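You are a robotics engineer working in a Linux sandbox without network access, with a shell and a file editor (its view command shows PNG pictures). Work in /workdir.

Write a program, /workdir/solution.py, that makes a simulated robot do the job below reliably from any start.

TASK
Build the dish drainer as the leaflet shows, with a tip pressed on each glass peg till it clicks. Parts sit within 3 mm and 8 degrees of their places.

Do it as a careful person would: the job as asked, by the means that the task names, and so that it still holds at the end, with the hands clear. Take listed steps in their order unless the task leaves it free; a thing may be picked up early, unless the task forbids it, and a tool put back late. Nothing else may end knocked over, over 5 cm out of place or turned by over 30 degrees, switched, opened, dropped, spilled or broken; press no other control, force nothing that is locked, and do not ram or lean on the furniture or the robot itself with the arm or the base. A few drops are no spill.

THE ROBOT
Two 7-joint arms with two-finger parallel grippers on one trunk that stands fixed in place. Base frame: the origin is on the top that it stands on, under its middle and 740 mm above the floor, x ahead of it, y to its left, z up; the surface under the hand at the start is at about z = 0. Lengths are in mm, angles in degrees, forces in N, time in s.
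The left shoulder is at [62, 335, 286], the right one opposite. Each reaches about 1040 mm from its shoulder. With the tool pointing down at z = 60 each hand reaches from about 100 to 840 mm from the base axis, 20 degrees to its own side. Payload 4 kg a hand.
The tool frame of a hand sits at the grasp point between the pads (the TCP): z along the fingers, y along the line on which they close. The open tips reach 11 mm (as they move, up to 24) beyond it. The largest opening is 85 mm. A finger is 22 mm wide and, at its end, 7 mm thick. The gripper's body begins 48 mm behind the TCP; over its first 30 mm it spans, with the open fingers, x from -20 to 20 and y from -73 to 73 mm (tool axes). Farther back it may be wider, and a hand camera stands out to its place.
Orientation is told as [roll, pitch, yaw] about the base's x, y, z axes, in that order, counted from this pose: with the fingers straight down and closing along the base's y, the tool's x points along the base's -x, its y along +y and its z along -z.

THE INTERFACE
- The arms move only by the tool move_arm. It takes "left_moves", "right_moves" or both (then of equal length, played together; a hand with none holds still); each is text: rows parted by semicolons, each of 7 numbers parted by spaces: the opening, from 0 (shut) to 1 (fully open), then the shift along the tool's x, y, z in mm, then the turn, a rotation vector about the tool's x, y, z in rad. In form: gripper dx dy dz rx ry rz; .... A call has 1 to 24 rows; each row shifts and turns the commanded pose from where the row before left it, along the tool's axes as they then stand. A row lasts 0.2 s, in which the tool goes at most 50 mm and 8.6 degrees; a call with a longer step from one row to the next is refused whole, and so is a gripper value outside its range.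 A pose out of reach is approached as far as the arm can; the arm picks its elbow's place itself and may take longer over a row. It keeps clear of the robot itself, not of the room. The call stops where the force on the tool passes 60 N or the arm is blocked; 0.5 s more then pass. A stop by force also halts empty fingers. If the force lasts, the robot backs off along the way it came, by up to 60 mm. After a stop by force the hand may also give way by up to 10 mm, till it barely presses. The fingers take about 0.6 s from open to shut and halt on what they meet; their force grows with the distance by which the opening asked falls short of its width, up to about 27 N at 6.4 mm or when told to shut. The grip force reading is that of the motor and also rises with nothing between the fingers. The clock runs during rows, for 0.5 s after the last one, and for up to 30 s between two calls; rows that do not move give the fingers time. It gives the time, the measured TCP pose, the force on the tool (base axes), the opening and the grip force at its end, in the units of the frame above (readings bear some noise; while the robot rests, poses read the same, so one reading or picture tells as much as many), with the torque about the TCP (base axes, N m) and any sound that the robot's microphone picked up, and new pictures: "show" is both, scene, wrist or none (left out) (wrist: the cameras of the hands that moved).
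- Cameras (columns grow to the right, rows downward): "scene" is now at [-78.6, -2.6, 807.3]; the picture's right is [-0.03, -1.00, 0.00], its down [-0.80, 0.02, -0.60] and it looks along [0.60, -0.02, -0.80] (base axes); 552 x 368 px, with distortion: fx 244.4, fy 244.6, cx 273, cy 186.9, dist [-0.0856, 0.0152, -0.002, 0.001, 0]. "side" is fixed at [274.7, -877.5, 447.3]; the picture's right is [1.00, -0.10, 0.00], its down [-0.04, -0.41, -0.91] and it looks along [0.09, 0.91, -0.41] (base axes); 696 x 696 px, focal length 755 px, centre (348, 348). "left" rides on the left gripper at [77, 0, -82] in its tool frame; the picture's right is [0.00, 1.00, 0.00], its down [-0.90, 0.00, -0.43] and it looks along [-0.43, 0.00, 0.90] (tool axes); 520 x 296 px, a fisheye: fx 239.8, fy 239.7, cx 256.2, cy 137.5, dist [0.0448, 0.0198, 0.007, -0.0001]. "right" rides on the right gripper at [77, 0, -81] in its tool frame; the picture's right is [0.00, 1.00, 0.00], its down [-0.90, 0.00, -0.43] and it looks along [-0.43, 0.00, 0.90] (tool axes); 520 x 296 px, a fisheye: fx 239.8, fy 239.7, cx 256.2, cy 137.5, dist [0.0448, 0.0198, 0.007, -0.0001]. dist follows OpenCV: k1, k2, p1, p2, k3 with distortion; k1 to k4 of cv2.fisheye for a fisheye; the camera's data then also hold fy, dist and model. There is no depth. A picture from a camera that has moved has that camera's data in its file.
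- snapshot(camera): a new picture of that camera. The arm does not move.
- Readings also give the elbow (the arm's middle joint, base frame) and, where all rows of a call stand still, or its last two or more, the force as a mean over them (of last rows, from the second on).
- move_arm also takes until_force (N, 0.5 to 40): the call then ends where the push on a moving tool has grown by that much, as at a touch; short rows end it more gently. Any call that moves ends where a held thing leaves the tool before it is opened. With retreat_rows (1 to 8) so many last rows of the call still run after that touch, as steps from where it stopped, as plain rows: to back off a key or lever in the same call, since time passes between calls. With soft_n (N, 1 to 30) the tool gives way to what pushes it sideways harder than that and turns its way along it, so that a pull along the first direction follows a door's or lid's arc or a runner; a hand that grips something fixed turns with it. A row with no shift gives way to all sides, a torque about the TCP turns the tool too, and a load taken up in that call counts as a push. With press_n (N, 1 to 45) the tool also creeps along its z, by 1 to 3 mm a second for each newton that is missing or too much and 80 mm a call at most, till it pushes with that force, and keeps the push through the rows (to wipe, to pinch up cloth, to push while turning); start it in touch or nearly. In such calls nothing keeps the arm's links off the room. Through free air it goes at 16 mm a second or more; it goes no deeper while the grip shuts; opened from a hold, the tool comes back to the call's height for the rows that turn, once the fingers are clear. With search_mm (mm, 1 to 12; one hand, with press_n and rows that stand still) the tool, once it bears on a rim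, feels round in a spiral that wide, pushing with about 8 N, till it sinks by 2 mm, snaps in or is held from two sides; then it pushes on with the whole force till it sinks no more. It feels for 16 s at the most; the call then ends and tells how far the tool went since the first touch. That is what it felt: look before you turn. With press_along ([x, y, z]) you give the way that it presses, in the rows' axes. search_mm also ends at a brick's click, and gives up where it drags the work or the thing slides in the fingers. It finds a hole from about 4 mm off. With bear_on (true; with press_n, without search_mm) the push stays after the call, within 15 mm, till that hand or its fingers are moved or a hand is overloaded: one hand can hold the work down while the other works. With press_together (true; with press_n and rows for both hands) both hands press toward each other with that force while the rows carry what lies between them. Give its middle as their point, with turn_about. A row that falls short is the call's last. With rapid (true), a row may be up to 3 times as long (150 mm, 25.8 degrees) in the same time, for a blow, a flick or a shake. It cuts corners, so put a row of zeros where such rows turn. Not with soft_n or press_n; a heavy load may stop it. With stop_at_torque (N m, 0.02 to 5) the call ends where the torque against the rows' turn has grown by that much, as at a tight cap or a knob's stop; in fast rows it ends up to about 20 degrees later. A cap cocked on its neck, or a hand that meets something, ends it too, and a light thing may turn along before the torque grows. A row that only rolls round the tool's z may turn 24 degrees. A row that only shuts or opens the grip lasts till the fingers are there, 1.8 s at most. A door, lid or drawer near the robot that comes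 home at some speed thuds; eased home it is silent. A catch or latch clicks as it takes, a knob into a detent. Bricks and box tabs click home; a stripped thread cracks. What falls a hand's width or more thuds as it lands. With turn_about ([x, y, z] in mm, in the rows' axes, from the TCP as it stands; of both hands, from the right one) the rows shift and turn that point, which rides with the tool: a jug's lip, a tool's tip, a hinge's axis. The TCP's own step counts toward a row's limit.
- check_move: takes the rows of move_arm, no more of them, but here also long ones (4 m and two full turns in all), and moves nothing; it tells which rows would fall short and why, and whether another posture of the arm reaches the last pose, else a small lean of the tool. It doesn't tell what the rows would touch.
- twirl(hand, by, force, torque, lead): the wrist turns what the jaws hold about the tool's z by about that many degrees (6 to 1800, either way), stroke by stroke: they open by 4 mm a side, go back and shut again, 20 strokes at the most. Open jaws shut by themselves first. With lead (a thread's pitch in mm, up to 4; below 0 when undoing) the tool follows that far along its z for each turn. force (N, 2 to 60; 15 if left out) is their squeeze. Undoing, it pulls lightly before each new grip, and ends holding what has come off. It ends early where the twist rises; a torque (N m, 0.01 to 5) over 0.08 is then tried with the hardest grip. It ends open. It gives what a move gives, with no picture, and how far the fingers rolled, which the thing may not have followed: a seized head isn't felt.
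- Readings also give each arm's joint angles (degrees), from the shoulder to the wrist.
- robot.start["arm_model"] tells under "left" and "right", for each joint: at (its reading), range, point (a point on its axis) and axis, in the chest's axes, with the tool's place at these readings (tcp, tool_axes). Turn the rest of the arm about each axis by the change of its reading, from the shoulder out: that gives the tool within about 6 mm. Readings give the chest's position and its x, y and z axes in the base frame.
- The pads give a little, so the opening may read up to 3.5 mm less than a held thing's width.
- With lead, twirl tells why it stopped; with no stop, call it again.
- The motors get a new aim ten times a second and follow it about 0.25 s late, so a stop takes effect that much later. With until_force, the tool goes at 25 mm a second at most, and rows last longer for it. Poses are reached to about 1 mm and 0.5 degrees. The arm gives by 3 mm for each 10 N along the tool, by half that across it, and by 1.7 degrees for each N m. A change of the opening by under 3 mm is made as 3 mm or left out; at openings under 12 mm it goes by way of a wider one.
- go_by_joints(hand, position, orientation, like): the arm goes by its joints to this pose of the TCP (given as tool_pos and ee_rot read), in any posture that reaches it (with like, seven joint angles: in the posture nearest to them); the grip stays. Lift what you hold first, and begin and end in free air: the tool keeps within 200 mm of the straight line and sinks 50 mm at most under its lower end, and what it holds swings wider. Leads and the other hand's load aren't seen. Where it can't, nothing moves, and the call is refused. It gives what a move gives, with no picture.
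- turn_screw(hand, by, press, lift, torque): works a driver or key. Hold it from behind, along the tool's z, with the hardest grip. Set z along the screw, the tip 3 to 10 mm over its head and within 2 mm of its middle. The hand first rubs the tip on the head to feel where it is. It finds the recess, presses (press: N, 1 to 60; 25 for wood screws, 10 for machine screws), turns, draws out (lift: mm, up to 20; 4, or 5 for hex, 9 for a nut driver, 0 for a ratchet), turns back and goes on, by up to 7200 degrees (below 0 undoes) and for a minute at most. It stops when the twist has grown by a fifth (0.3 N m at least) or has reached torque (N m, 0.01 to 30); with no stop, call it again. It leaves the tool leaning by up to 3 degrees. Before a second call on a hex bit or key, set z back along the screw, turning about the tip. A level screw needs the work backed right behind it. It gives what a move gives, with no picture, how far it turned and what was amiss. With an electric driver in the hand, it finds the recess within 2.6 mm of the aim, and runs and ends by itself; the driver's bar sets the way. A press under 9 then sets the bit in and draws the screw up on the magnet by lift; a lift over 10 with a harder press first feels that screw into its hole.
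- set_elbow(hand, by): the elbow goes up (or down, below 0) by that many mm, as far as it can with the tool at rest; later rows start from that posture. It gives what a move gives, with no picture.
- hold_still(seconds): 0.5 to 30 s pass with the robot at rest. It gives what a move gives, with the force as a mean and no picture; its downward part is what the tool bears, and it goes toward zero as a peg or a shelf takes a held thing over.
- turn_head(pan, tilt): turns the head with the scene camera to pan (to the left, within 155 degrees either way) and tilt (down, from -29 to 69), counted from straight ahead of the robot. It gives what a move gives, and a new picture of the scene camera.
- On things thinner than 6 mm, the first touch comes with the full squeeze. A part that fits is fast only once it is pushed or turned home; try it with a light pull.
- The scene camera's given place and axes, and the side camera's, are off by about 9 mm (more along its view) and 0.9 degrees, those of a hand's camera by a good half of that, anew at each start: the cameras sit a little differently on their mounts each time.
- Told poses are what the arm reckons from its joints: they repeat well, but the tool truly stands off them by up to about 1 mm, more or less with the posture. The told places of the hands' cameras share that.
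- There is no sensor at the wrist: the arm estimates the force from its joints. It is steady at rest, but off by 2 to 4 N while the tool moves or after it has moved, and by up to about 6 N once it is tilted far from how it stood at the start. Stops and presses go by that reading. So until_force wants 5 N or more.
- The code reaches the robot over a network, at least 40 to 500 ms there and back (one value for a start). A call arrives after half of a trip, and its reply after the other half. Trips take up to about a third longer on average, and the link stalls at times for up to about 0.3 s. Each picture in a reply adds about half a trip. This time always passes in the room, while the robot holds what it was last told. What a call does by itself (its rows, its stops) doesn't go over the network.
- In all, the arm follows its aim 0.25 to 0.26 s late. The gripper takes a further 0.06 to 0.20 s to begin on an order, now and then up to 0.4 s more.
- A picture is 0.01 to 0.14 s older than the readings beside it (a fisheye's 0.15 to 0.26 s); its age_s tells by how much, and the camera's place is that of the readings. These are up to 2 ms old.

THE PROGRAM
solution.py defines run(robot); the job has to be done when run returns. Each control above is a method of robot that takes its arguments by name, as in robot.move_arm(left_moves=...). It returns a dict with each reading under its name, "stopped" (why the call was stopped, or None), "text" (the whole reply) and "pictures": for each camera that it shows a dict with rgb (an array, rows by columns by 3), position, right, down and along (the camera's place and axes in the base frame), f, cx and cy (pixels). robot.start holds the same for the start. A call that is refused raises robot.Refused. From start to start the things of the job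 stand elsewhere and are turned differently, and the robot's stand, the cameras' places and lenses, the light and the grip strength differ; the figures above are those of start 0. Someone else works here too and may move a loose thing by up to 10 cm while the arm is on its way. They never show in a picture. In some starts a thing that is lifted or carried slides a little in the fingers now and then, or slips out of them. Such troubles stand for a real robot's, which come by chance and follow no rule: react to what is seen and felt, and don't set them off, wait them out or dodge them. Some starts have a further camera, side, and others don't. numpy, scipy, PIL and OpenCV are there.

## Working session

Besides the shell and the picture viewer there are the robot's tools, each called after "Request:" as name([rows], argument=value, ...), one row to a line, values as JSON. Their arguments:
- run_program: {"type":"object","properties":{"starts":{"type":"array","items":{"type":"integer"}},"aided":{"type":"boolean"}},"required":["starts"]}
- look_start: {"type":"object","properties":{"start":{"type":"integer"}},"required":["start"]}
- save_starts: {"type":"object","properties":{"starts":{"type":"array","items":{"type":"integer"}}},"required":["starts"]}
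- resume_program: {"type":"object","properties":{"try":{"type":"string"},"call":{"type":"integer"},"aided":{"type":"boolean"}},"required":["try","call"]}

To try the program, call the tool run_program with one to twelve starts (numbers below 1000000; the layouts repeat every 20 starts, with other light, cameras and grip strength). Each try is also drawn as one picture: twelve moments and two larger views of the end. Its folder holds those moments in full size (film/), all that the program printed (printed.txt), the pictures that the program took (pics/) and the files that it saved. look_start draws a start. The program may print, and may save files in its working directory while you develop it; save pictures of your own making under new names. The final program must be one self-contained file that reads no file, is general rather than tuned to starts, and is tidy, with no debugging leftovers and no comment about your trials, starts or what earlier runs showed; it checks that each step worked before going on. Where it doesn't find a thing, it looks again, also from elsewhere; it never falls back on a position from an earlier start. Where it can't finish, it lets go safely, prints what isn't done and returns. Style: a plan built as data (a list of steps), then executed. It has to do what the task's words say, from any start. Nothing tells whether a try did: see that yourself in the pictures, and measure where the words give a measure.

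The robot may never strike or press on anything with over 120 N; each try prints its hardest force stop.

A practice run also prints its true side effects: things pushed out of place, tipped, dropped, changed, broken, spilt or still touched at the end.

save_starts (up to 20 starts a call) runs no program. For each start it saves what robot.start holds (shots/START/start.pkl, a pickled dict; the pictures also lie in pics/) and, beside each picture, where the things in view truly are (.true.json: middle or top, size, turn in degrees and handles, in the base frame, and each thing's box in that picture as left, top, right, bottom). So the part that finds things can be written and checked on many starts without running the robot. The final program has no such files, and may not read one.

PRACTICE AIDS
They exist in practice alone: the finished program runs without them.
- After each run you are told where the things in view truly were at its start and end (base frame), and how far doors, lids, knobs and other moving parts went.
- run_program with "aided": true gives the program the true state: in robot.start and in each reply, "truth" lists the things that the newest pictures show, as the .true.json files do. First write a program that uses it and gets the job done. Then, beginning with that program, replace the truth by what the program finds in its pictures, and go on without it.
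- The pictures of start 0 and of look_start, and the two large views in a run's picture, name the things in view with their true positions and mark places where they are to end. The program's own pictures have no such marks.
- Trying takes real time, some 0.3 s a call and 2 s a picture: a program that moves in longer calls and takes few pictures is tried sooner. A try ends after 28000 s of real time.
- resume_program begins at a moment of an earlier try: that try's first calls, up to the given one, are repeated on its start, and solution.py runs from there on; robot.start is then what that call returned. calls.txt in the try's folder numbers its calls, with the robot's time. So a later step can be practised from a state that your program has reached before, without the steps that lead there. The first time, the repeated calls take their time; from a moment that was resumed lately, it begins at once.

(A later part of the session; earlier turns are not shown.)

```bash
cd /workdir && cat src/f_paths.py src/g_looking.py
```

```text
# ---------------------------------------------------------------- choosing postures and travelling between them

# A path is a list of tool poses, each with the fingers' opening there.
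Option = namedtuple("Option", "path cost")
Reach = namedtuple("Reach", "arm path joints cost")
FINGER_ROOM, HAND_ROOM, ARM_ROOM, TRAVEL_ROOM = 0.7, 3.0, 15.0, 18.0
TRAVEL_HEIGHTS = (120.0, 165.0, 235.0)
SIDESTEPS = sorted(itertools.product((0, 25, -25), repeat=2), key=np.linalg.norm)


def raised(T, by):
    return shift(z=by) @ T


def backed(T, by):
    return T @ shift(z=-by)


def hand_room(path, solids):
    """Spare room round the hand along a path; below zero where it would touch."""
    stops = [path[0]]
    for (start, _), (end, opening) in zip(path, path[1:]):
        count = int(gap_between(start, end)[0] / 12) + 1
        stops += [(start + (end - start) * (k + 1) / count, opening) for k in range(count)]
    room = np.inf
    for T, opening in sorted(stops, key=lambda stop: stop[0][2, 3]):
        fingers, rest = hand_balls(opening)
        balls = np.vstack([fingers + (0, 0, 0, FINGER_ROOM), rest + (0, 0, 0, HAND_ROOM)])
        room = min(room, ball_gap(balls_at(T, balls), solids))
        if room < 0:
            break
    return room


def roomy(options, solids, least=0.0):
    """The options that the hand has room for, the tight ones made dearer."""
    rooms = [hand_room(option.path, solids) for option in options]
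    return [Option(option.path, option.cost + 0.6 / (1 + room)) for option, room in zip(options, rooms) if room >= least]


class Mover:
    """Finds postures that an arm can take without touching anything, and brings it there."""

    def __init__(self, rig, scene):
        self.rig, self.scene = rig, scene

    def reach(self, arm, options, start):
        """The cheapest way for an arm to follow one of the options, coming from a posture; or None."""
        if not options:
            return None
        kin, solids = arm.kin, self.scene.obstacles(apart_from=arm)
        seeds = np.array([kin.seeds(option.path[0][0]) for option in options])
        tries = seeds.shape[1]
        joints, good, strain, stages = seeds.reshape(-1, 7), True, 0, []
        for k in range(len(options[0].path)):
            targets = np.repeat([option.path[k][0] for option in options], tries, 0)
            joints, reached = kin.solve(targets, joints, *((0.0, 6) if k else (0.5, 24)))
            good, strain = good & reached, np.maximum(strain, kin.strain(joints)[0])
            stages.append(joints)
        stages = np.stack(stages, 1)
        costs = np.repeat([option.cost for option in options], tries) + strain + 0.25 * abs(stages[:, 0] - start).max(1)
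        for k in sorted(np.nonzero(good)[0], key=lambda k: costs[k]):
            if all(ball_gap(kin.link_balls(points), solids) > ARM_ROOM for points in kin.forward(stages[k])[0]):
                return Reach(arm, options[k // tries].path, stages[k], costs[k])
        return None

    def reaches(self, options):
        """The way of each empty hand to follow one of the options, the cheapest first."""
        found = [self.reach(arm, options, arm.joints) for arm in self.rig.arms if arm.load is None]
        return sorted(filter(None, found), key=lambda reach: reach.cost + self.changeover(reach.arm))

    def carried(self, arm):
        """The hand and its load as balls in the tool's frame."""
        balls = list(hand_balls(arm.opening))
        if arm.load:
            balls.append(balls_at(arm.load.T, arm.load.kind.skin))
        return np.vstack(balls)

    def swing_is_clear(self, arm, start, end, room):
        count = int(np.degrees(abs(end - start).max()) / 5) + 4
        points, _, tools = arm.kin.forward(np.linspace(start, end, count))
        other = as_solids(self.rig.other(arm).balls())
        solids = Model.joined([self.scene.obstacles(), other])
        around = Model.joined([self.scene.obstacles(apart_from=arm), other])
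        hand = self.carried(arm)
        return all(ball_gap(balls_at(tool, hand), solids) > room and ball_gap(arm.kin.link_balls(p), around) > 5
                   for p, tool in zip(points, tools))

    def heights(self, arm, T, joints):
        """This pose and higher ones, each with its posture; of those only the high ones, if there are any.
        Where the hand is close to something, the higher ones also lie a step away from that."""
        hand, solids = self.carried(arm), self.scene.obstacles()
        around = Model.joined([solids, as_solids(self.rig.other(arm).balls())])
        balls = balls_at(T, hand)
        lowest = (balls[:, 2] - balls[:, 3]).min()
        result = [(T, joints)]
        for higher in (raised(T, level - lowest) for level in TRAVEL_HEIGHTS if level > lowest + 10):
            aside = max((shift(*step) @ higher for step in SIDESTEPS),
                        key=lambda S: min(ball_gap(balls_at(S, hand), around), TRAVEL_ROOM + 4))
            found, reached = arm.kin.solve(aside[None], result[-1][1][None], rounds=10)
            if not reached[0] or ball_gap(balls_at(higher, hand_balls(arm.opening)[1]), solids) < 0:
                break
            result.append((aside, found[0]))
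        return result[1:] if len(result) > 1 and lowest < TRAVEL_HEIGHTS[0] - 10 else result

    def route(self, arm, T, joints):
        """A pose to rise to, postures to swing through, and the pose to come down from."""
        ends = sorted(itertools.product(self.heights(arm, arm.T, arm.joints), self.heights(arm, T, joints)),
                      key=lambda pair: pair[0][0][2, 3] + pair[1][0][2, 3])
        for room in (TRAVEL_ROOM, TRAVEL_ROOM / 3):
            for (up, start), (down, end) in ends:
                if self.swing_is_clear(arm, start, end, room):
                    return up, [start, end], down
            for (up, start), (down, end) in (ends[-1], ends[0]):
                for share in (0.5, 0.2, 0.8):
                    via = start + share * (end - start)
                    via[1:6] = np.radians([5, np.degrees(via[2]) / 2, 85, 0, 80])
                    if self.swing_is_clear(arm, start, via, room) and self.swing_is_clear(arm, via, end, room):
                        return up, [start, via, end], down
        raise Setback(f"the {arm.name} arm has no free way to its goal")

    def stages(self, arm, start, end):
        """Cuts a joint move into pieces that each keep near to a straight line."""
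        places = arm.kin.forward(np.linspace(start, end, 9))[2][:, :3, 3]
        astray = np.linalg.norm(places - np.linspace(places[0], places[-1], 9), axis=1).max()
        if astray < 130 and places[:, 2].min() > min(places[0, 2], places[-1, 2]) - 30:
            return [end]
        return self.stages(arm, start, (start + end) / 2) + self.stages(arm, (start + end) / 2, end)

    def go(self, reach):
        """Brings an arm to the start of its path, with the other one out of the way."""
        self.park(self.rig.other(reach.arm))
        self.travel(reach.arm, reach.path[0][0], reach.joints[0])

    def travel(self, arm, T, joints):
        """Brings the tool to a pose in free air, in the given posture."""
        up, postures, down = self.route(arm, T, joints)
        self.climb(arm, up)
        steps = [q for a, b in zip(postures, postures[1:]) for q in self.stages(arm, a, b)]
        for q in steps[:-1]:
            self.expect(arm, arm.swing(q, arm.kin.forward(q[None])[2][0]))
        self.expect(arm, arm.swing(steps[-1], down))
        if down is not T:
            self.expect(arm, arm.glide(raised(T, down[2, 3] - T[2, 3]), T))
        if gap_between(arm.T, T)[0] > 6:
            raise Setback(f"the {arm.name} arm fell short of its goal")

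    def expect(self, arm, stopped):
        """Checks a move through free air."""
        arm.check_load()
        if stopped:
            raise Setback(f"the {arm.name} arm was stopped: {stopped}")

    def climb(self, arm, T):
        """Straight up to a pose's height, then over to it."""
        if T[2, 3] > arm.T[2, 3] + 1:
            self.expect(arm, arm.glide(raised(arm.aim, T[2, 3] - arm.aim[2, 3]), T))

    def set_fingers(self, arm, opening):
        """Opens or narrows an empty hand, higher up if it has no room for that here."""
        if hand_room([(arm.T, max(opening, arm.opening))], self.scene.obstacles()) < 5:
            self.climb(arm, self.heights(arm, arm.T, arm.joints)[:2][-1][0])
        if abs(arm.opening - opening) > 1.5:
            arm.grip(opening)

    def parking(self, arm):
        return np.radians([10 * arm.kin.sense * np.sign(arm.kin.foot[1]), -18, 0, 72, 0, 58, 0])

    def parked(self, arm):
        return abs(arm.joints - self.parking(arm)).max() < 0.3

    def changeover(self, arm):
        """The cost of getting the other arm out of this one's way."""
        return 0 if self.parked(self.rig.other(arm)) else 0.4

    def park(self, arm):
        if not self.parked(arm):
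            self.travel(arm, arm.kin.forward(self.parking(arm)[None])[2][0], self.parking(arm))
# ---------------------------------------------------------------- looking about

CAMERA_AT, CAMERA_LOOKS = np.array([77, 0, -82]), np.array([-0.43, 0, 0.9])
HEAD_TURNS = [(0, 55), (25, 55), (-25, 55), (0, 40), (45, 45), (-45, 45)]
CALIBRATION_VIEWS = [(180, 15), (180, 35), (180, -12), (110, 10), (250, 10), (140, 30), (220, 30), (60, 15)]


def aimed(spot, distance, yaw, pitch):
    """The tool's pose that shows a spot in the middle of the hand's camera."""
    axes = (turn(Z, yaw) @ turn(Y, pitch) @ HAND_DOWN)[:3, :3]
    return pose(spot - axes @ (CAMERA_AT + distance * CAMERA_LOOKS), axes)


class Lookout:
    """Finds the kit, sets the cameras right, and searches for parts."""

    def __init__(self, rig, scene, mover):
        self.rig, self.scene, self.mover = rig, scene, mover
        self.unseen, self.visits = np.zeros((0, 3)), []

    def kit_bodies(self):
        return [Body(TRAY, [self.scene.kit]), Body(BOARD, [self.scene.kit])]

    def find_kit(self):
        for pan, tilt in HEAD_TURNS:
            view = self.rig.head_view(pan, tilt)
            self.scene.kit = Frame(match_kit(view, placed(view.robot)), (20, 20, 0.5), (0.05, 0.05, 3))
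            sight = self.scene.sight(view, self.kit_bodies())
            if agreement(fit([sight], view.chain, (6, 4, 2), 2.0)) > 0.55:
                self.scene.parts = self.scene.stocked()
                return
        raise Setback("the tray was not found")

    def calibrate(self, arm):
        """Finds how the hand's camera sits on the hand, from several views of the tray. Returns the views."""
        views, first = [], all(other.mount is None for other in self.rig.arms)
        self.mover.set_fingers(arm, FULL_OPENING)
        for yaw, pitch in CALIBRATION_VIEWS:
            path = [(aimed(carry(self.scene.kit.T, (0, 0, 25)), 270, yaw, pitch), FULL_OPENING)]
            reach = self.mover.reach(arm, roomy([Option(path, 0)], self.scene.obstacles()), arm.joints)
            if reach is None:
                continue
            self.mover.go(reach)
            views.append(arm.look())
            if len(views) >= 4 and self.fit_camera(arm, views, first):
                return views
        raise Setback(f"the {arm.name} hand's camera could not be set right")

    def fit_camera(self, arm, views, first):
        start = match_kit(views[0], placed(views[0].robot)) if first else self.scene.kit.T
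        kit = Frame(start, (15, 15, 1.5) if first else 0.6, (0.2, 0.2, 3) if first else 0.1)
        arm.mount.T = arm.mount.expected.copy()
        sights = [Sight(view, [Body(TRAY, [kit]), view.robot[0]], [Body(BOARD, [kit])] + view.robot[1:]) for view in views]
        fit(sights, [kit, arm.mount], (14, 12, 8, 6), 5.0)
        edges = fit(sights, [kit, arm.mount] + [view.chain[0] for view in views], (4, 3, 2, 2))
        if agreement(edges) < 0.65:
            return False
        if first:
            self.scene.kit = Frame(kit.T)
            self.scene.parts = self.scene.stocked()
        arm.error = self.scene.kit.T @ inverse(kit.T)
        for view in views:
            view.chain[0].T = view.chain[0].expected = arm.error @ view.chain[0].T
        return True

    def view_of(self, spot, distance):
        """A view of a spot by the hand that has it easiest, from a side from which it was not seen lately."""
        sides = [unit(eye - spot) for seen, eye in self.visits if np.linalg.norm(seen - spot) < 50][-3:]
        options = []
        for yaw, pitch, more in itertools.product(range(0, 360, 45), (18, -5, 40, -20), (0, 70)):
            T = aimed(spot, distance + more, yaw, pitch)
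            stale = sum(max(0, 1 - np.linalg.norm(unit(carry(T, CAMERA_AT) - spot) - side) / 0.6) for side in sides)
            if self.shows(T, spot):
                options.append(Option([(T, FULL_OPENING)], 0.01 * abs(pitch - 18) + more / 100 + 3 * stale))
        for reach in self.mover.reaches(roomy(options, self.scene.obstacles(), TRAVEL_ROOM)):
            self.visits.append((spot, carry(reach.path[0][0], CAMERA_AT)))
            try:
                self.mover.set_fingers(reach.arm, FULL_OPENING)
                self.mover.go(reach)
            except Setback:
                continue
            return reach.arm.look()
        return None

    def shows(self, T, spot):
        """Whether nothing that is known stands in the line of sight."""
        eye = carry(T, CAMERA_AT)
        return self.scene.obstacles().cast(eye, unit(spot - eye)[None])[0][0] > np.linalg.norm(spot - eye) - 50

    def take_in(self, view):
        self.scene.update(view)
        eye = view.T[:3, 3]
        distance = np.linalg.norm(self.unseen - eye, axis=1)
        free = placed(self.scene.sight(view, []).others).cast(eye, unit(self.unseen - eye))[0] > distance - 15
        self.unseen = self.unseen[~(free & view.inside(view.pixels(self.unseen), 12) & (distance < 460))]

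    def table_spots(self):
        spots = carry(self.scene.kit.T, level_grid((-380, 200), (-680, 700), 30, 40).reshape(-1, 3))
        fixed = Model.joined([ROOM.at(self.scene.kit.T), TRUNK] + [arm.kin.column() for arm in self.rig.arms])
        return spots[(fixed.clearance(spots) > 10) & (spots[:, 0] > 0)]

    def next_spot(self, near, visited):
        """Where a missing part was glimpsed, or else the unseen stretch of the table that is nearest to a spot."""
        def promise(hint):
            visits = sum(np.linalg.norm(hint.spot - spot) < 60 for spot in visited)
            known = [part.kind.model.at(part.T) for part in self.scene.parts if part.kind.colour == hint.colour]
            if len(self.scene.clutter) and hint.colour != TEAL:
                known.append(as_solids(self.scene.clutter))
            room = Model.joined(known).clearance(hint.spot[None])[0] if known else 60
            return hint.weight * 0.35 ** visits * np.clip(room / 40, 0.1, 1)

        colours = [kind.colour for kind in self.scene.missing()]
        best = max((hint for hint in self.scene.hints if hint.colour in colours), key=promise, default=None)
        if best and promise(best) > 0.2:
            return best.spot
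        if not len(self.unseen):
            self.unseen = self.table_spots()
        weight = np.exp(-np.linalg.norm(self.unseen - near, axis=1) / 150)
        apart = np.linalg.norm(self.unseen[:, None] - self.unseen, axis=2)
        best = (np.exp(-(apart / 130) ** 2) @ weight).argmax()
        spot, self.unseen = self.unseen[best], self.unseen[apart[best] > 60]
        return spot

    def search(self, near, views=(), limit=24):
        """Looks over the table, outward from a spot, till every part is accounted for."""
        self.unseen, visited = self.table_spots(), []
        for view in views:
            self.take_in(view)
        while self.scene.missing() and len(visited) < limit:
            spot = self.next_spot(near, visited)
            view = self.view_of(spot, 260)
            visited.append(spot)
            if view:
                self.take_in(view)
        self.scene.hints, self.scene.lost_near = [], None

    def inspect(self, part):
        """Close looks at a part, from other sides while it is not clear how it lies."""
        spot = part.middle
        for _ in range(3):
            view = self.view_of(spot, 190)
            if view:
                self.scene.update(view, part)
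            part = next((other for other in self.scene.loose(part.kind)
                         if np.linalg.norm(other.middle - spot) < 0.4 * part.kind.size), None)
            if part is None or part.lead >= CLEAR_LEAD:
                break
        if part:
            part.lead = max(part.lead, 0)
            part.inspected = True

    def glance(self):
        """Checks from the head that the pot, which a hand could knock over, has not been moved."""
        for part in self.scene.loose(POT):
            middle = (part.middle + self.scene.kit.T[:3, 3]) / 2
            view = self.rig.head_view(round(np.degrees(np.arctan2(middle[1], middle[0] + 150))), 58)
            if agreement(fit([self.scene.sight(view, self.kit_bodies())], view.chain, (8, 4, 2), 2.0)) > 0.45:
                self.scene.check_pot(view)

    def verify(self, part, views):
        """Marks a fitted part as home if it is seen seated. A doubt is settled by views from other sides."""
        views, slot, part.home = list(views), part.slot, False
        self.visits += [(part.middle, view.T[:3, 3]) for view in views]
        for more in (True, True, False):
            off = views and self.scene.misfit(part, views)
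            if off and off[0] < SEATED and off[1] < 6:
                part.chain[0], part.home = Part.in_slot(slot, self.scene.goal(slot)).chain[0], part.fast
                self.scene.refine(part, views)
                return
            view = more and self.view_of(carry(part.T, (0, 0, part.kind.hull[:, 2].max() - 10)), 180)
            if view:
                self.scene.locate(view)
                views.append(view)
        if not off:
            self.scene.forget(part)
        elif not slot.clicks:
            part.slot = None
        raise Setback(f"the {slot.kind.name} is not seen seated")

    def overview(self):
        """Views of the whole drainer from a few sides."""
        views = [view for view in (self.view_of(carry(self.scene.kit.T, (0, 0, 70)), 260) for _ in range(3)) if view]
        for view in views:
            self.scene.locate(view)
        return views

    def prepare(self):
        self.find_kit()
        arms = sorted(self.rig.arms, key=lambda arm: -arm.kin.foot[1])
        views = [view for arm in arms for view in self.calibrate(arm)]
        self.search(carry(self.scene.kit.T, (-180, 0, 30)), views)
```

```bash
cd /workdir && cat src/h_choosing.py src/i_handling.py
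```

```text
# ---------------------------------------------------------------- choosing a hand and a grasp

Job = namedtuple("Job", "part grasp pick place cost tries", defaults=(0,))
STANDOFF, LIFT, HOVER, RETREAT = 45.0, 40.0, 14.0, 40.0


def workable(T):
    """Whether the fingers point downward enough and close on a level line."""
    return T[2, 2] < -0.45 and abs(T[2, 1]) < 0.25


def takings(part, grasp):
    return [Option([(backed(T, STANDOFF), grasp.opening), (T, grasp.opening), (T, grasp.width),
                    (raised(T, LIFT), grasp.width)], 0)
            for T in (part.T @ symmetry @ grasp.T for symmetry in part.kind.symmetries) if workable(T)]


def puttings(kind, goals, depth, tool, grasp):
    """The ways to the goals for a part that is held with the tool at this pose in its frame."""
    return [Option([(raised(T, depth + HOVER), grasp.width), (T, grasp.width), (T, grasp.opening),
                    (backed(T, RETREAT), grasp.opening)], 0)
            for T in (goal @ symmetry @ tool for goal in goals for symmetry in kind.symmetries) if workable(T)]


class Chooser:
    def __init__(self, rig, scene, mover):
        self.rig, self.scene, self.mover = rig, scene, mover
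        self.staged = []

    def missed(self, T):
        """Whether a grasp like this one has failed lately."""
        return any(np.linalg.norm(T[:3, 3] - miss[:3, 3]) < 8 and T[:3, 2] @ miss[:3, 2] > 0.98
                   and abs(T[:3, 1] @ miss[:3, 1]) > 0.93 for miss in self.scene.misses[-3:])

    def job(self, part, goals, depth, steep=False):
        """The cheapest way to take a part, if need be from nearly over its top, and bring it to one of the goals."""
        best, solids = None, self.scene.obstacles(without=[part])
        for grasp in (grasp for grasp in part.kind.grasps if not steep or grasp.T[2, 2] < -0.85):
            if best and grasp.cost > best.grasp.cost + 0.25 * best.cost - 0.2:
                break
            takes, puts = takings(part, grasp), puttings(part.kind, goals, depth, grasp.T, grasp)
            takes = puts and roomy([take for take in takes if not self.missed(take.path[1][0])], solids)
            puts = takes and roomy(puts, solids)
            for arm in self.rig.arms if puts else ():
                pick = self.mover.reach(arm, takes, arm.joints)
                place = pick and self.mover.reach(arm, puts, pick.joints[-1])
                if place:
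                    cost = grasp.cost + pick.cost + place.cost + self.mover.changeover(arm)
                    if best is None or cost < best.cost:
                        best = Job(part, grasp, pick, place, cost)
        return best

    def putting(self, arm, goals, depth):
        """The cheapest way to bring what an arm already holds to one of the goals, or None."""
        puts = puttings(arm.load.kind, goals, depth, inverse(arm.load.T), arm.job.grasp)
        return self.mover.reach(arm, roomy(puts, self.scene.obstacles()), arm.joints)

    def free_places(self, part, rest):
        """A few poses on the tray or the mat where a part has room to lie this way."""
        kit, solids, places = self.scene.kit.T, self.scene.obstacles(without=[part]), []
        spots = level_grid((-150, 70), (-378, 380), 0, 30).reshape(-1, 3)
        outline = thinned(carry(rest, part.kind.hull) * (1, 1, 0), 4)
        outline = np.vstack([outline + (x, y, 0) for x in (-14, -7, 0, 7, 14) for y in (-14, -7, 0, 7, 14)])
        outline, height = thinned(outline, 2.5), -carry(rest, part.kind.hull)[:, 2].min()
        for spot in sorted(spots, key=lambda spot: np.linalg.norm(spot - (-30, RAIL_Y, 0))):
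            for yaw in (0, 90):
                T = kit @ shift(*spot) @ turn(Z, yaw)
                ground = ground_under(carry(T, outline), solids)
                if np.ptp(ground) < 1.5 and ground.max() < TRAY_FLOOR + 2 and np.linalg.norm(T[:2, 3] - part.middle[:2]) > 25:
                    T[2, 3] = ground.mean() + height
                    places += [T @ rest, T @ turn(Z, 180) @ rest]
            if len(places) >= 8:
                break
        return places[::4] if part.kind.round and abs(rest[2, 2]) > 0.9 else places

    def staging(self, parts):
        """A way to set one of the parts down as, or else where, it is easier to take; or None."""
        for rest, part in itertools.product(parts[0].kind.handy, parts):
            moved_before = any(np.linalg.norm(part.middle[:2] - spot) < 20 for spot in self.staged)
            if rest[2, 2] - part.T[2, 2] > (0.5 if moved_before else -0.5):
                job = self.job(part, self.free_places(part, rest), 0)
                if job:
                    self.staged.append(carry(job.place.path[1][0] @ inverse(job.grasp.T), part.kind.middle)[:2])
                    return job
        return None
# ---------------------------------------------------------------- taking, fitting and releasing

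TOUCH = 7
# Spots round its aim, across and along the fingers' closing line, at which a part is tried in turn.
PECKS = [(0, 0), (0, 0), (1.2, 0), (-1.2, 0), (0, 1.2), (0, -1.2), (2.4, 0), (-2.4, 0), (0, 0)]
# A tip between the fingers looks this much farther from the camera than it is.
TIP_LEAD = 1.0
# How a part may have slid in the fingers: mm downward, and mm by which its far end has swung.
SLIDES = [(0, 0), (5, 0), (10, 0), (0, 6), (0, -6), (0, 13), (0, -13)]


def beside(arm, goal, across, along):
    closing = unit(arm.T[:3, 1] * (1, 1, 0))
    return shift(*across * np.cross(closing, Z) + along * closing) @ goal


def poised(arm, goal, height):
    """The tool's pose that holds its load so high over a goal. A slight tilt is left as it is."""
    now = arm.aim @ arm.load.T
    T = arm.load.kind.nearest(goal, now) @ shift(z=height)
    if gap_between(now, T)[1] < min(0.7, 55 / arm.load.kind.size):
        T[:3, :3] = now[:3, :3]
    return T @ inverse(arm.load.T)


def height_over(arm, goal):
    return carry(inverse(goal) @ arm.T, arm.load.T[:3, 3])[2]


def lower(arm, goal, height, step, force=TOUCH):
    """Lowers the load toward a height over its goal till it bears. Returns the height that it gets to."""
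    arm.glide(poised(arm, goal, height), step=step, until_force=force)
    arm.check_load()
    return height_over(arm, goal)


def peck(arm, goal, depth, into):
    """Feels gently how far the load starts into a slot of this depth."""
    height = lower(arm, goal, depth + 3, 1.2)
    return depth - (height if height > depth + 4.5 else lower(arm, goal, depth - into, 1))


def hook(arm, goal, depth, into):
    """Dips one corner of the pot into its fence, draws it into the fence's corner and rights it there.
    Returns how far it then is in."""
    def tool(aside, height, lean):
        corner = POT.hull.min(0)
        T = goal @ shift(*corner + (aside, aside, height)) @ turn(X, 6 * lean) @ turn(Y, -4 * lean) @ shift(*-corner)
        return POT.nearest(T, arm.aim @ arm.load.T) @ inverse(arm.load.T)

    arm.glide(tool(3, depth + 4, 1), step=4)
    if not arm.glide(tool(3, depth - 3.5, 1), step=1.5, until_force=TOUCH):
        arm.glide(tool(-1.5, depth - 3.5, 1), tool(-1.5, depth - 3.5, 0.5), tool(-1.5, depth - 3.5, 0), step=1.5)
        arm.glide(tool(-1, depth - into - 2, 0), step=1, until_force=TOUCH)
    arm.check_load()
    return depth - height_over(arm, goal)


def lift(arm, goal, height):
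    """Takes the load straight up to a height over its goal."""
    arm.glide(raised(arm.aim, max(height - height_over(arm, goal), 0) + slack(arm)), step=4)
    arm.check_load()


def slack(arm):
    """How far the arm has given under its push."""
    return 0.3 * max(arm.push - 2, 0)


def press(arm, seat, limit):
    """Pushes the tool down toward a pose till a click, in stages aimed anew, since the arm gives sideways."""
    for _ in range(14):
        if arm.clicked or arm.push > limit or arm.T[2, 3] < seat[2, 3] - 5:
            return
        arm.glide(pose([*seat[:2, 3], arm.aim[2, 3] - 2], arm.aim[:3, :3]), step=1)
        arm.check_load()


class Handler:
    def __init__(self, rig, scene, mover):
        self.rig, self.scene, self.mover = rig, scene, mover

    def take(self, job):
        """Picks a part up, if a last look shows it as it was."""
        arm, kind, grasp, planned = job.pick.arm, job.part.kind, job.grasp, job.part.T
        self.scene.misses.append(job.pick.path[1][0])
        self.mover.set_fingers(arm, grasp.opening)
        self.mover.go(job.pick)
        self.scene.update(arm.look(), job.part)
        part = next((part for part in self.scene.loose(kind) if part.lies_at(planned, 6, 12)), None)
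        if part is None or self.scene.lost_near is not None and np.linalg.norm(self.scene.lost_near - part.middle) < 150:
            raise Setback(f"things are not as they were last seen round the {kind.name}")
        T = kind.nearest(part.T, planned) @ inverse(planned) @ job.pick.path[1][0]
        stopped = arm.glide(backed(T, 14), until_force=9) or arm.glide(T, step=2, until_force=9)
        if not stopped:
            arm.grip(0)
        if stopped or not -4.5 < arm.opening - grasp.width < 2:
            arm.grip(grasp.opening)
            arm.glide(backed(T, STANDOFF), step=10)
            part.lead, part.inspected = 0, False
            raise Setback(f"the fingers missed the {kind.name}")
        self.scene.misses.pop()
        self.scene.parts.remove(part)
        arm.load = Part.held(kind, from_twist(twist_of(inverse(arm.T) @ T) * (1, 0, 1, 0, 1, 0)) @ inverse(grasp.T), grasp)
        arm.job, arm.held_width, arm.clicked = job._replace(part=part), arm.opening, False
        self.mover.expect(arm, arm.glide(raised(arm.aim, LIFT), step=8))

    def align(self, arm, hosts=()):
        """Sets right, by one picture, where the tool, its load and the parts that are to take the load are.
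        Returns the share of the load's edges that the picture confirms."""
        view, load = arm.look(), arm.load
        arm.check_load()
        self.scene.locate(view, hosts)
        arm.adopt(view)

        def try_out(part, reaches):
            view.robot[-1] = Body(part.kind.model, view.chain[:1] + part.chain)
            return agreement(fit([self.scene.sight(view, view.robot[-1:])], part.chain[:1], reaches, 2.0), 1.2), part

        before = load.T
        best = try_out(load, (6, 3, 2))
        if best[0] < (0.3 if load.kind is TIP else PRESENT):
            pinch, down = shift(z=finger_end(arm.opening) - 10), arm.T[2, :3] * (-1, 0, -1)
            slid = [shift(*mm * down) @ pinch @ turn(Y, 110 * swing / load.kind.size) @ inverse(pinch) @ before
                    for mm, swing in SLIDES if not (swing and load.kind is TIP)]
            other = max((try_out(Part.held(load.kind, T, arm.job.grasp, 4), (8, 5, 3, 2)) for T in slid),
                        key=lambda tried: tried[0])
            best = other if other[0] > max(best[0] + 0.15, 0.55) else best
        arm.load = best[1]
        return best[0]

    def gauge(self, arm, slot):
        """Touches the load on the rim of its slot. That tells what a picture cannot: how far from the camera it is."""
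        goal = self.scene.goal(slot)
        sunk = peck(arm, beside(arm, goal, 0, 3.5), slot.depth, 9)
        if sunk > 7.5:
            raise Setback(f"the {slot.kind.name} did not touch where it should")
        sight = arm.load.T[:3, 3] - arm.mount.T[:3, 3]
        arm.load = Part.held(slot.kind, shift(*sight * sunk / (arm.T[2, :3] @ sight)) @ arm.load.T, arm.job.grasp, 0.6)
        lift(arm, goal, slot.depth + 5)

    def bring_in(self, arm, slot):
        """Starts the load into its slot and, unless it is a push fit, lowers it to its seat. Returns that seat."""
        hosts = [self.scene.fitted(name) for name in slot.hosts]
        self.align(arm, hosts)
        lower(arm, self.scene.goal(slot), slot.depth + 7, 2)
        start = hook if slot.kind is POT else peck
        for attempt, (across, along) in enumerate(PECKS):
            self.align(arm, hosts)
            if attempt == (0 if slot.clicks else 1):
                self.gauge(arm, slot)
                self.align(arm, hosts)
            goal = beside(arm, self.scene.goal(slot), across + TIP_LEAD * slot.clicks, along)
            if start(arm, goal, slot.depth, 6) > 2 and (slot.clicks or self.sink(arm, goal, hosts)):
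                return goal
            lift(arm, goal, slot.depth + 5)
        raise Setback(f"the {slot.kind.name} does not go in")

    def sink(self, arm, goal, hosts):
        """Lowers a load that has entered its slot on to its seat."""
        for force in (9, 12):
            if lower(arm, goal, -6, 1.5, force) > SEATED - 1:
                self.align(arm, hosts)
            if height_over(arm, goal) < SEATED:
                return True
        return False

    def insert(self, place, slot):
        """Fits the part in hand into its slot and lets go. Returns the part."""
        arm = place.arm
        self.mover.go(place)
        goal = self.bring_in(arm, slot)
        if slot.clicks:
            press(arm, poised(arm, goal, 0), 26)
            if not arm.clicked and (self.align(arm) < 0.5 or height_over(arm, goal) < -SEATED
                                    or not Part(slot.kind, [Frame(arm.T @ arm.load.T)]).lies_at(goal, slot.depth, 12)):
                raise Setback(f"the {slot.kind.name} has not taken")
        part = Part.in_slot(slot, self.scene.goal(slot) @ shift(z=0 if arm.clicked else max(height_over(arm, goal), 0)))
        part.fast = arm.clicked or not slot.clicks
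        self.let_go(arm, part)
        return part

    def let_go(self, arm, part):
        """Takes the push off, opens and backs away from what is now this part of the scene."""
        arm.glide(raised(arm.aim, slack(arm)), step=2)
        self.scene.parts.append(part)
        arm.load = None
        arm.grip(arm.job.grasp.opening)
        self.mover.expect(arm, arm.glide(backed(arm.aim, RETREAT), step=12))

    def press_home(self, part):
        """Presses a tip that sits on its peg home with the ends of shut fingers. Returns the arm that did."""
        top = (0, 0, part.kind.hull[:, 2].max() + finger_end(0))
        poses = [pose(carry(self.scene.goal(part.slot), top), (turn(Z, yaw) @ HAND_DOWN)[:3, :3]) for yaw in range(0, 360, 30)]
        options = roomy([Option([(raised(T, 35), 0), (T, 0)], 0) for T in poses], self.scene.obstacles(without=[part]), -1)
        reach = next(iter(self.mover.reaches(options)), None)
        if reach is None:
            raise Setback(f"no hand gets at {part.slot.name}")
        arm = reach.arm
        self.mover.set_fingers(arm, 0)
        self.mover.go(reach)
        view, arm.clicked = arm.look(), False
        self.scene.locate(view, [self.scene.fitted(name) for name in part.slot.hosts])
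        arm.adopt(view)
        seat = pose(carry(self.scene.goal(part.slot), top), arm.aim[:3, :3])
        arm.glide(raised(seat, 14), seat, step=(4, 1), until_force=TOUCH)
        press(arm, seat, 28)
        part.fast = arm.clicked or arm.push > 24 and abs(arm.T[2, 3] - seat[2, 3]) < 1.5
        self.mover.expect(arm, arm.glide(raised(seat, RETREAT), step=12))
        return arm

    def set_down(self, place):
        """Sets the part in hand down at the end of a path and lets go."""
        arm, kind = place.arm, place.arm.load.kind
        goal = place.path[1][0] @ arm.load.T
        self.mover.go(place)
        self.align(arm)
        T = goal @ inverse(arm.load.T)
        arm.glide(raised(T, 8), raised(T, -10), step=(3, 1), until_force=6)
        arm.check_load()
        self.let_go(arm, Part.lying(kind, goal))

    def put_back(self, place, stand):
        """Returns the part in hand to a vacant stand."""
        self.mover.go(place)
        self.bring_in(place.arm, Slot("stand", stand.kind, inverse(self.scene.kit.T) @ stand.T, STAND_DEPTH))
        self.let_go(place.arm, stand)

    def abandon(self, arm):
        """Lowers the part in hand on to whatever is under it and lets go."""
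        arm.glide(raised(arm.aim, -400), step=3, until_force=TOUCH)
        part = Part.lying(arm.load.kind, arm.T @ arm.load.T)
        self.let_go(arm, part)
        self.scene.forget(part)
```

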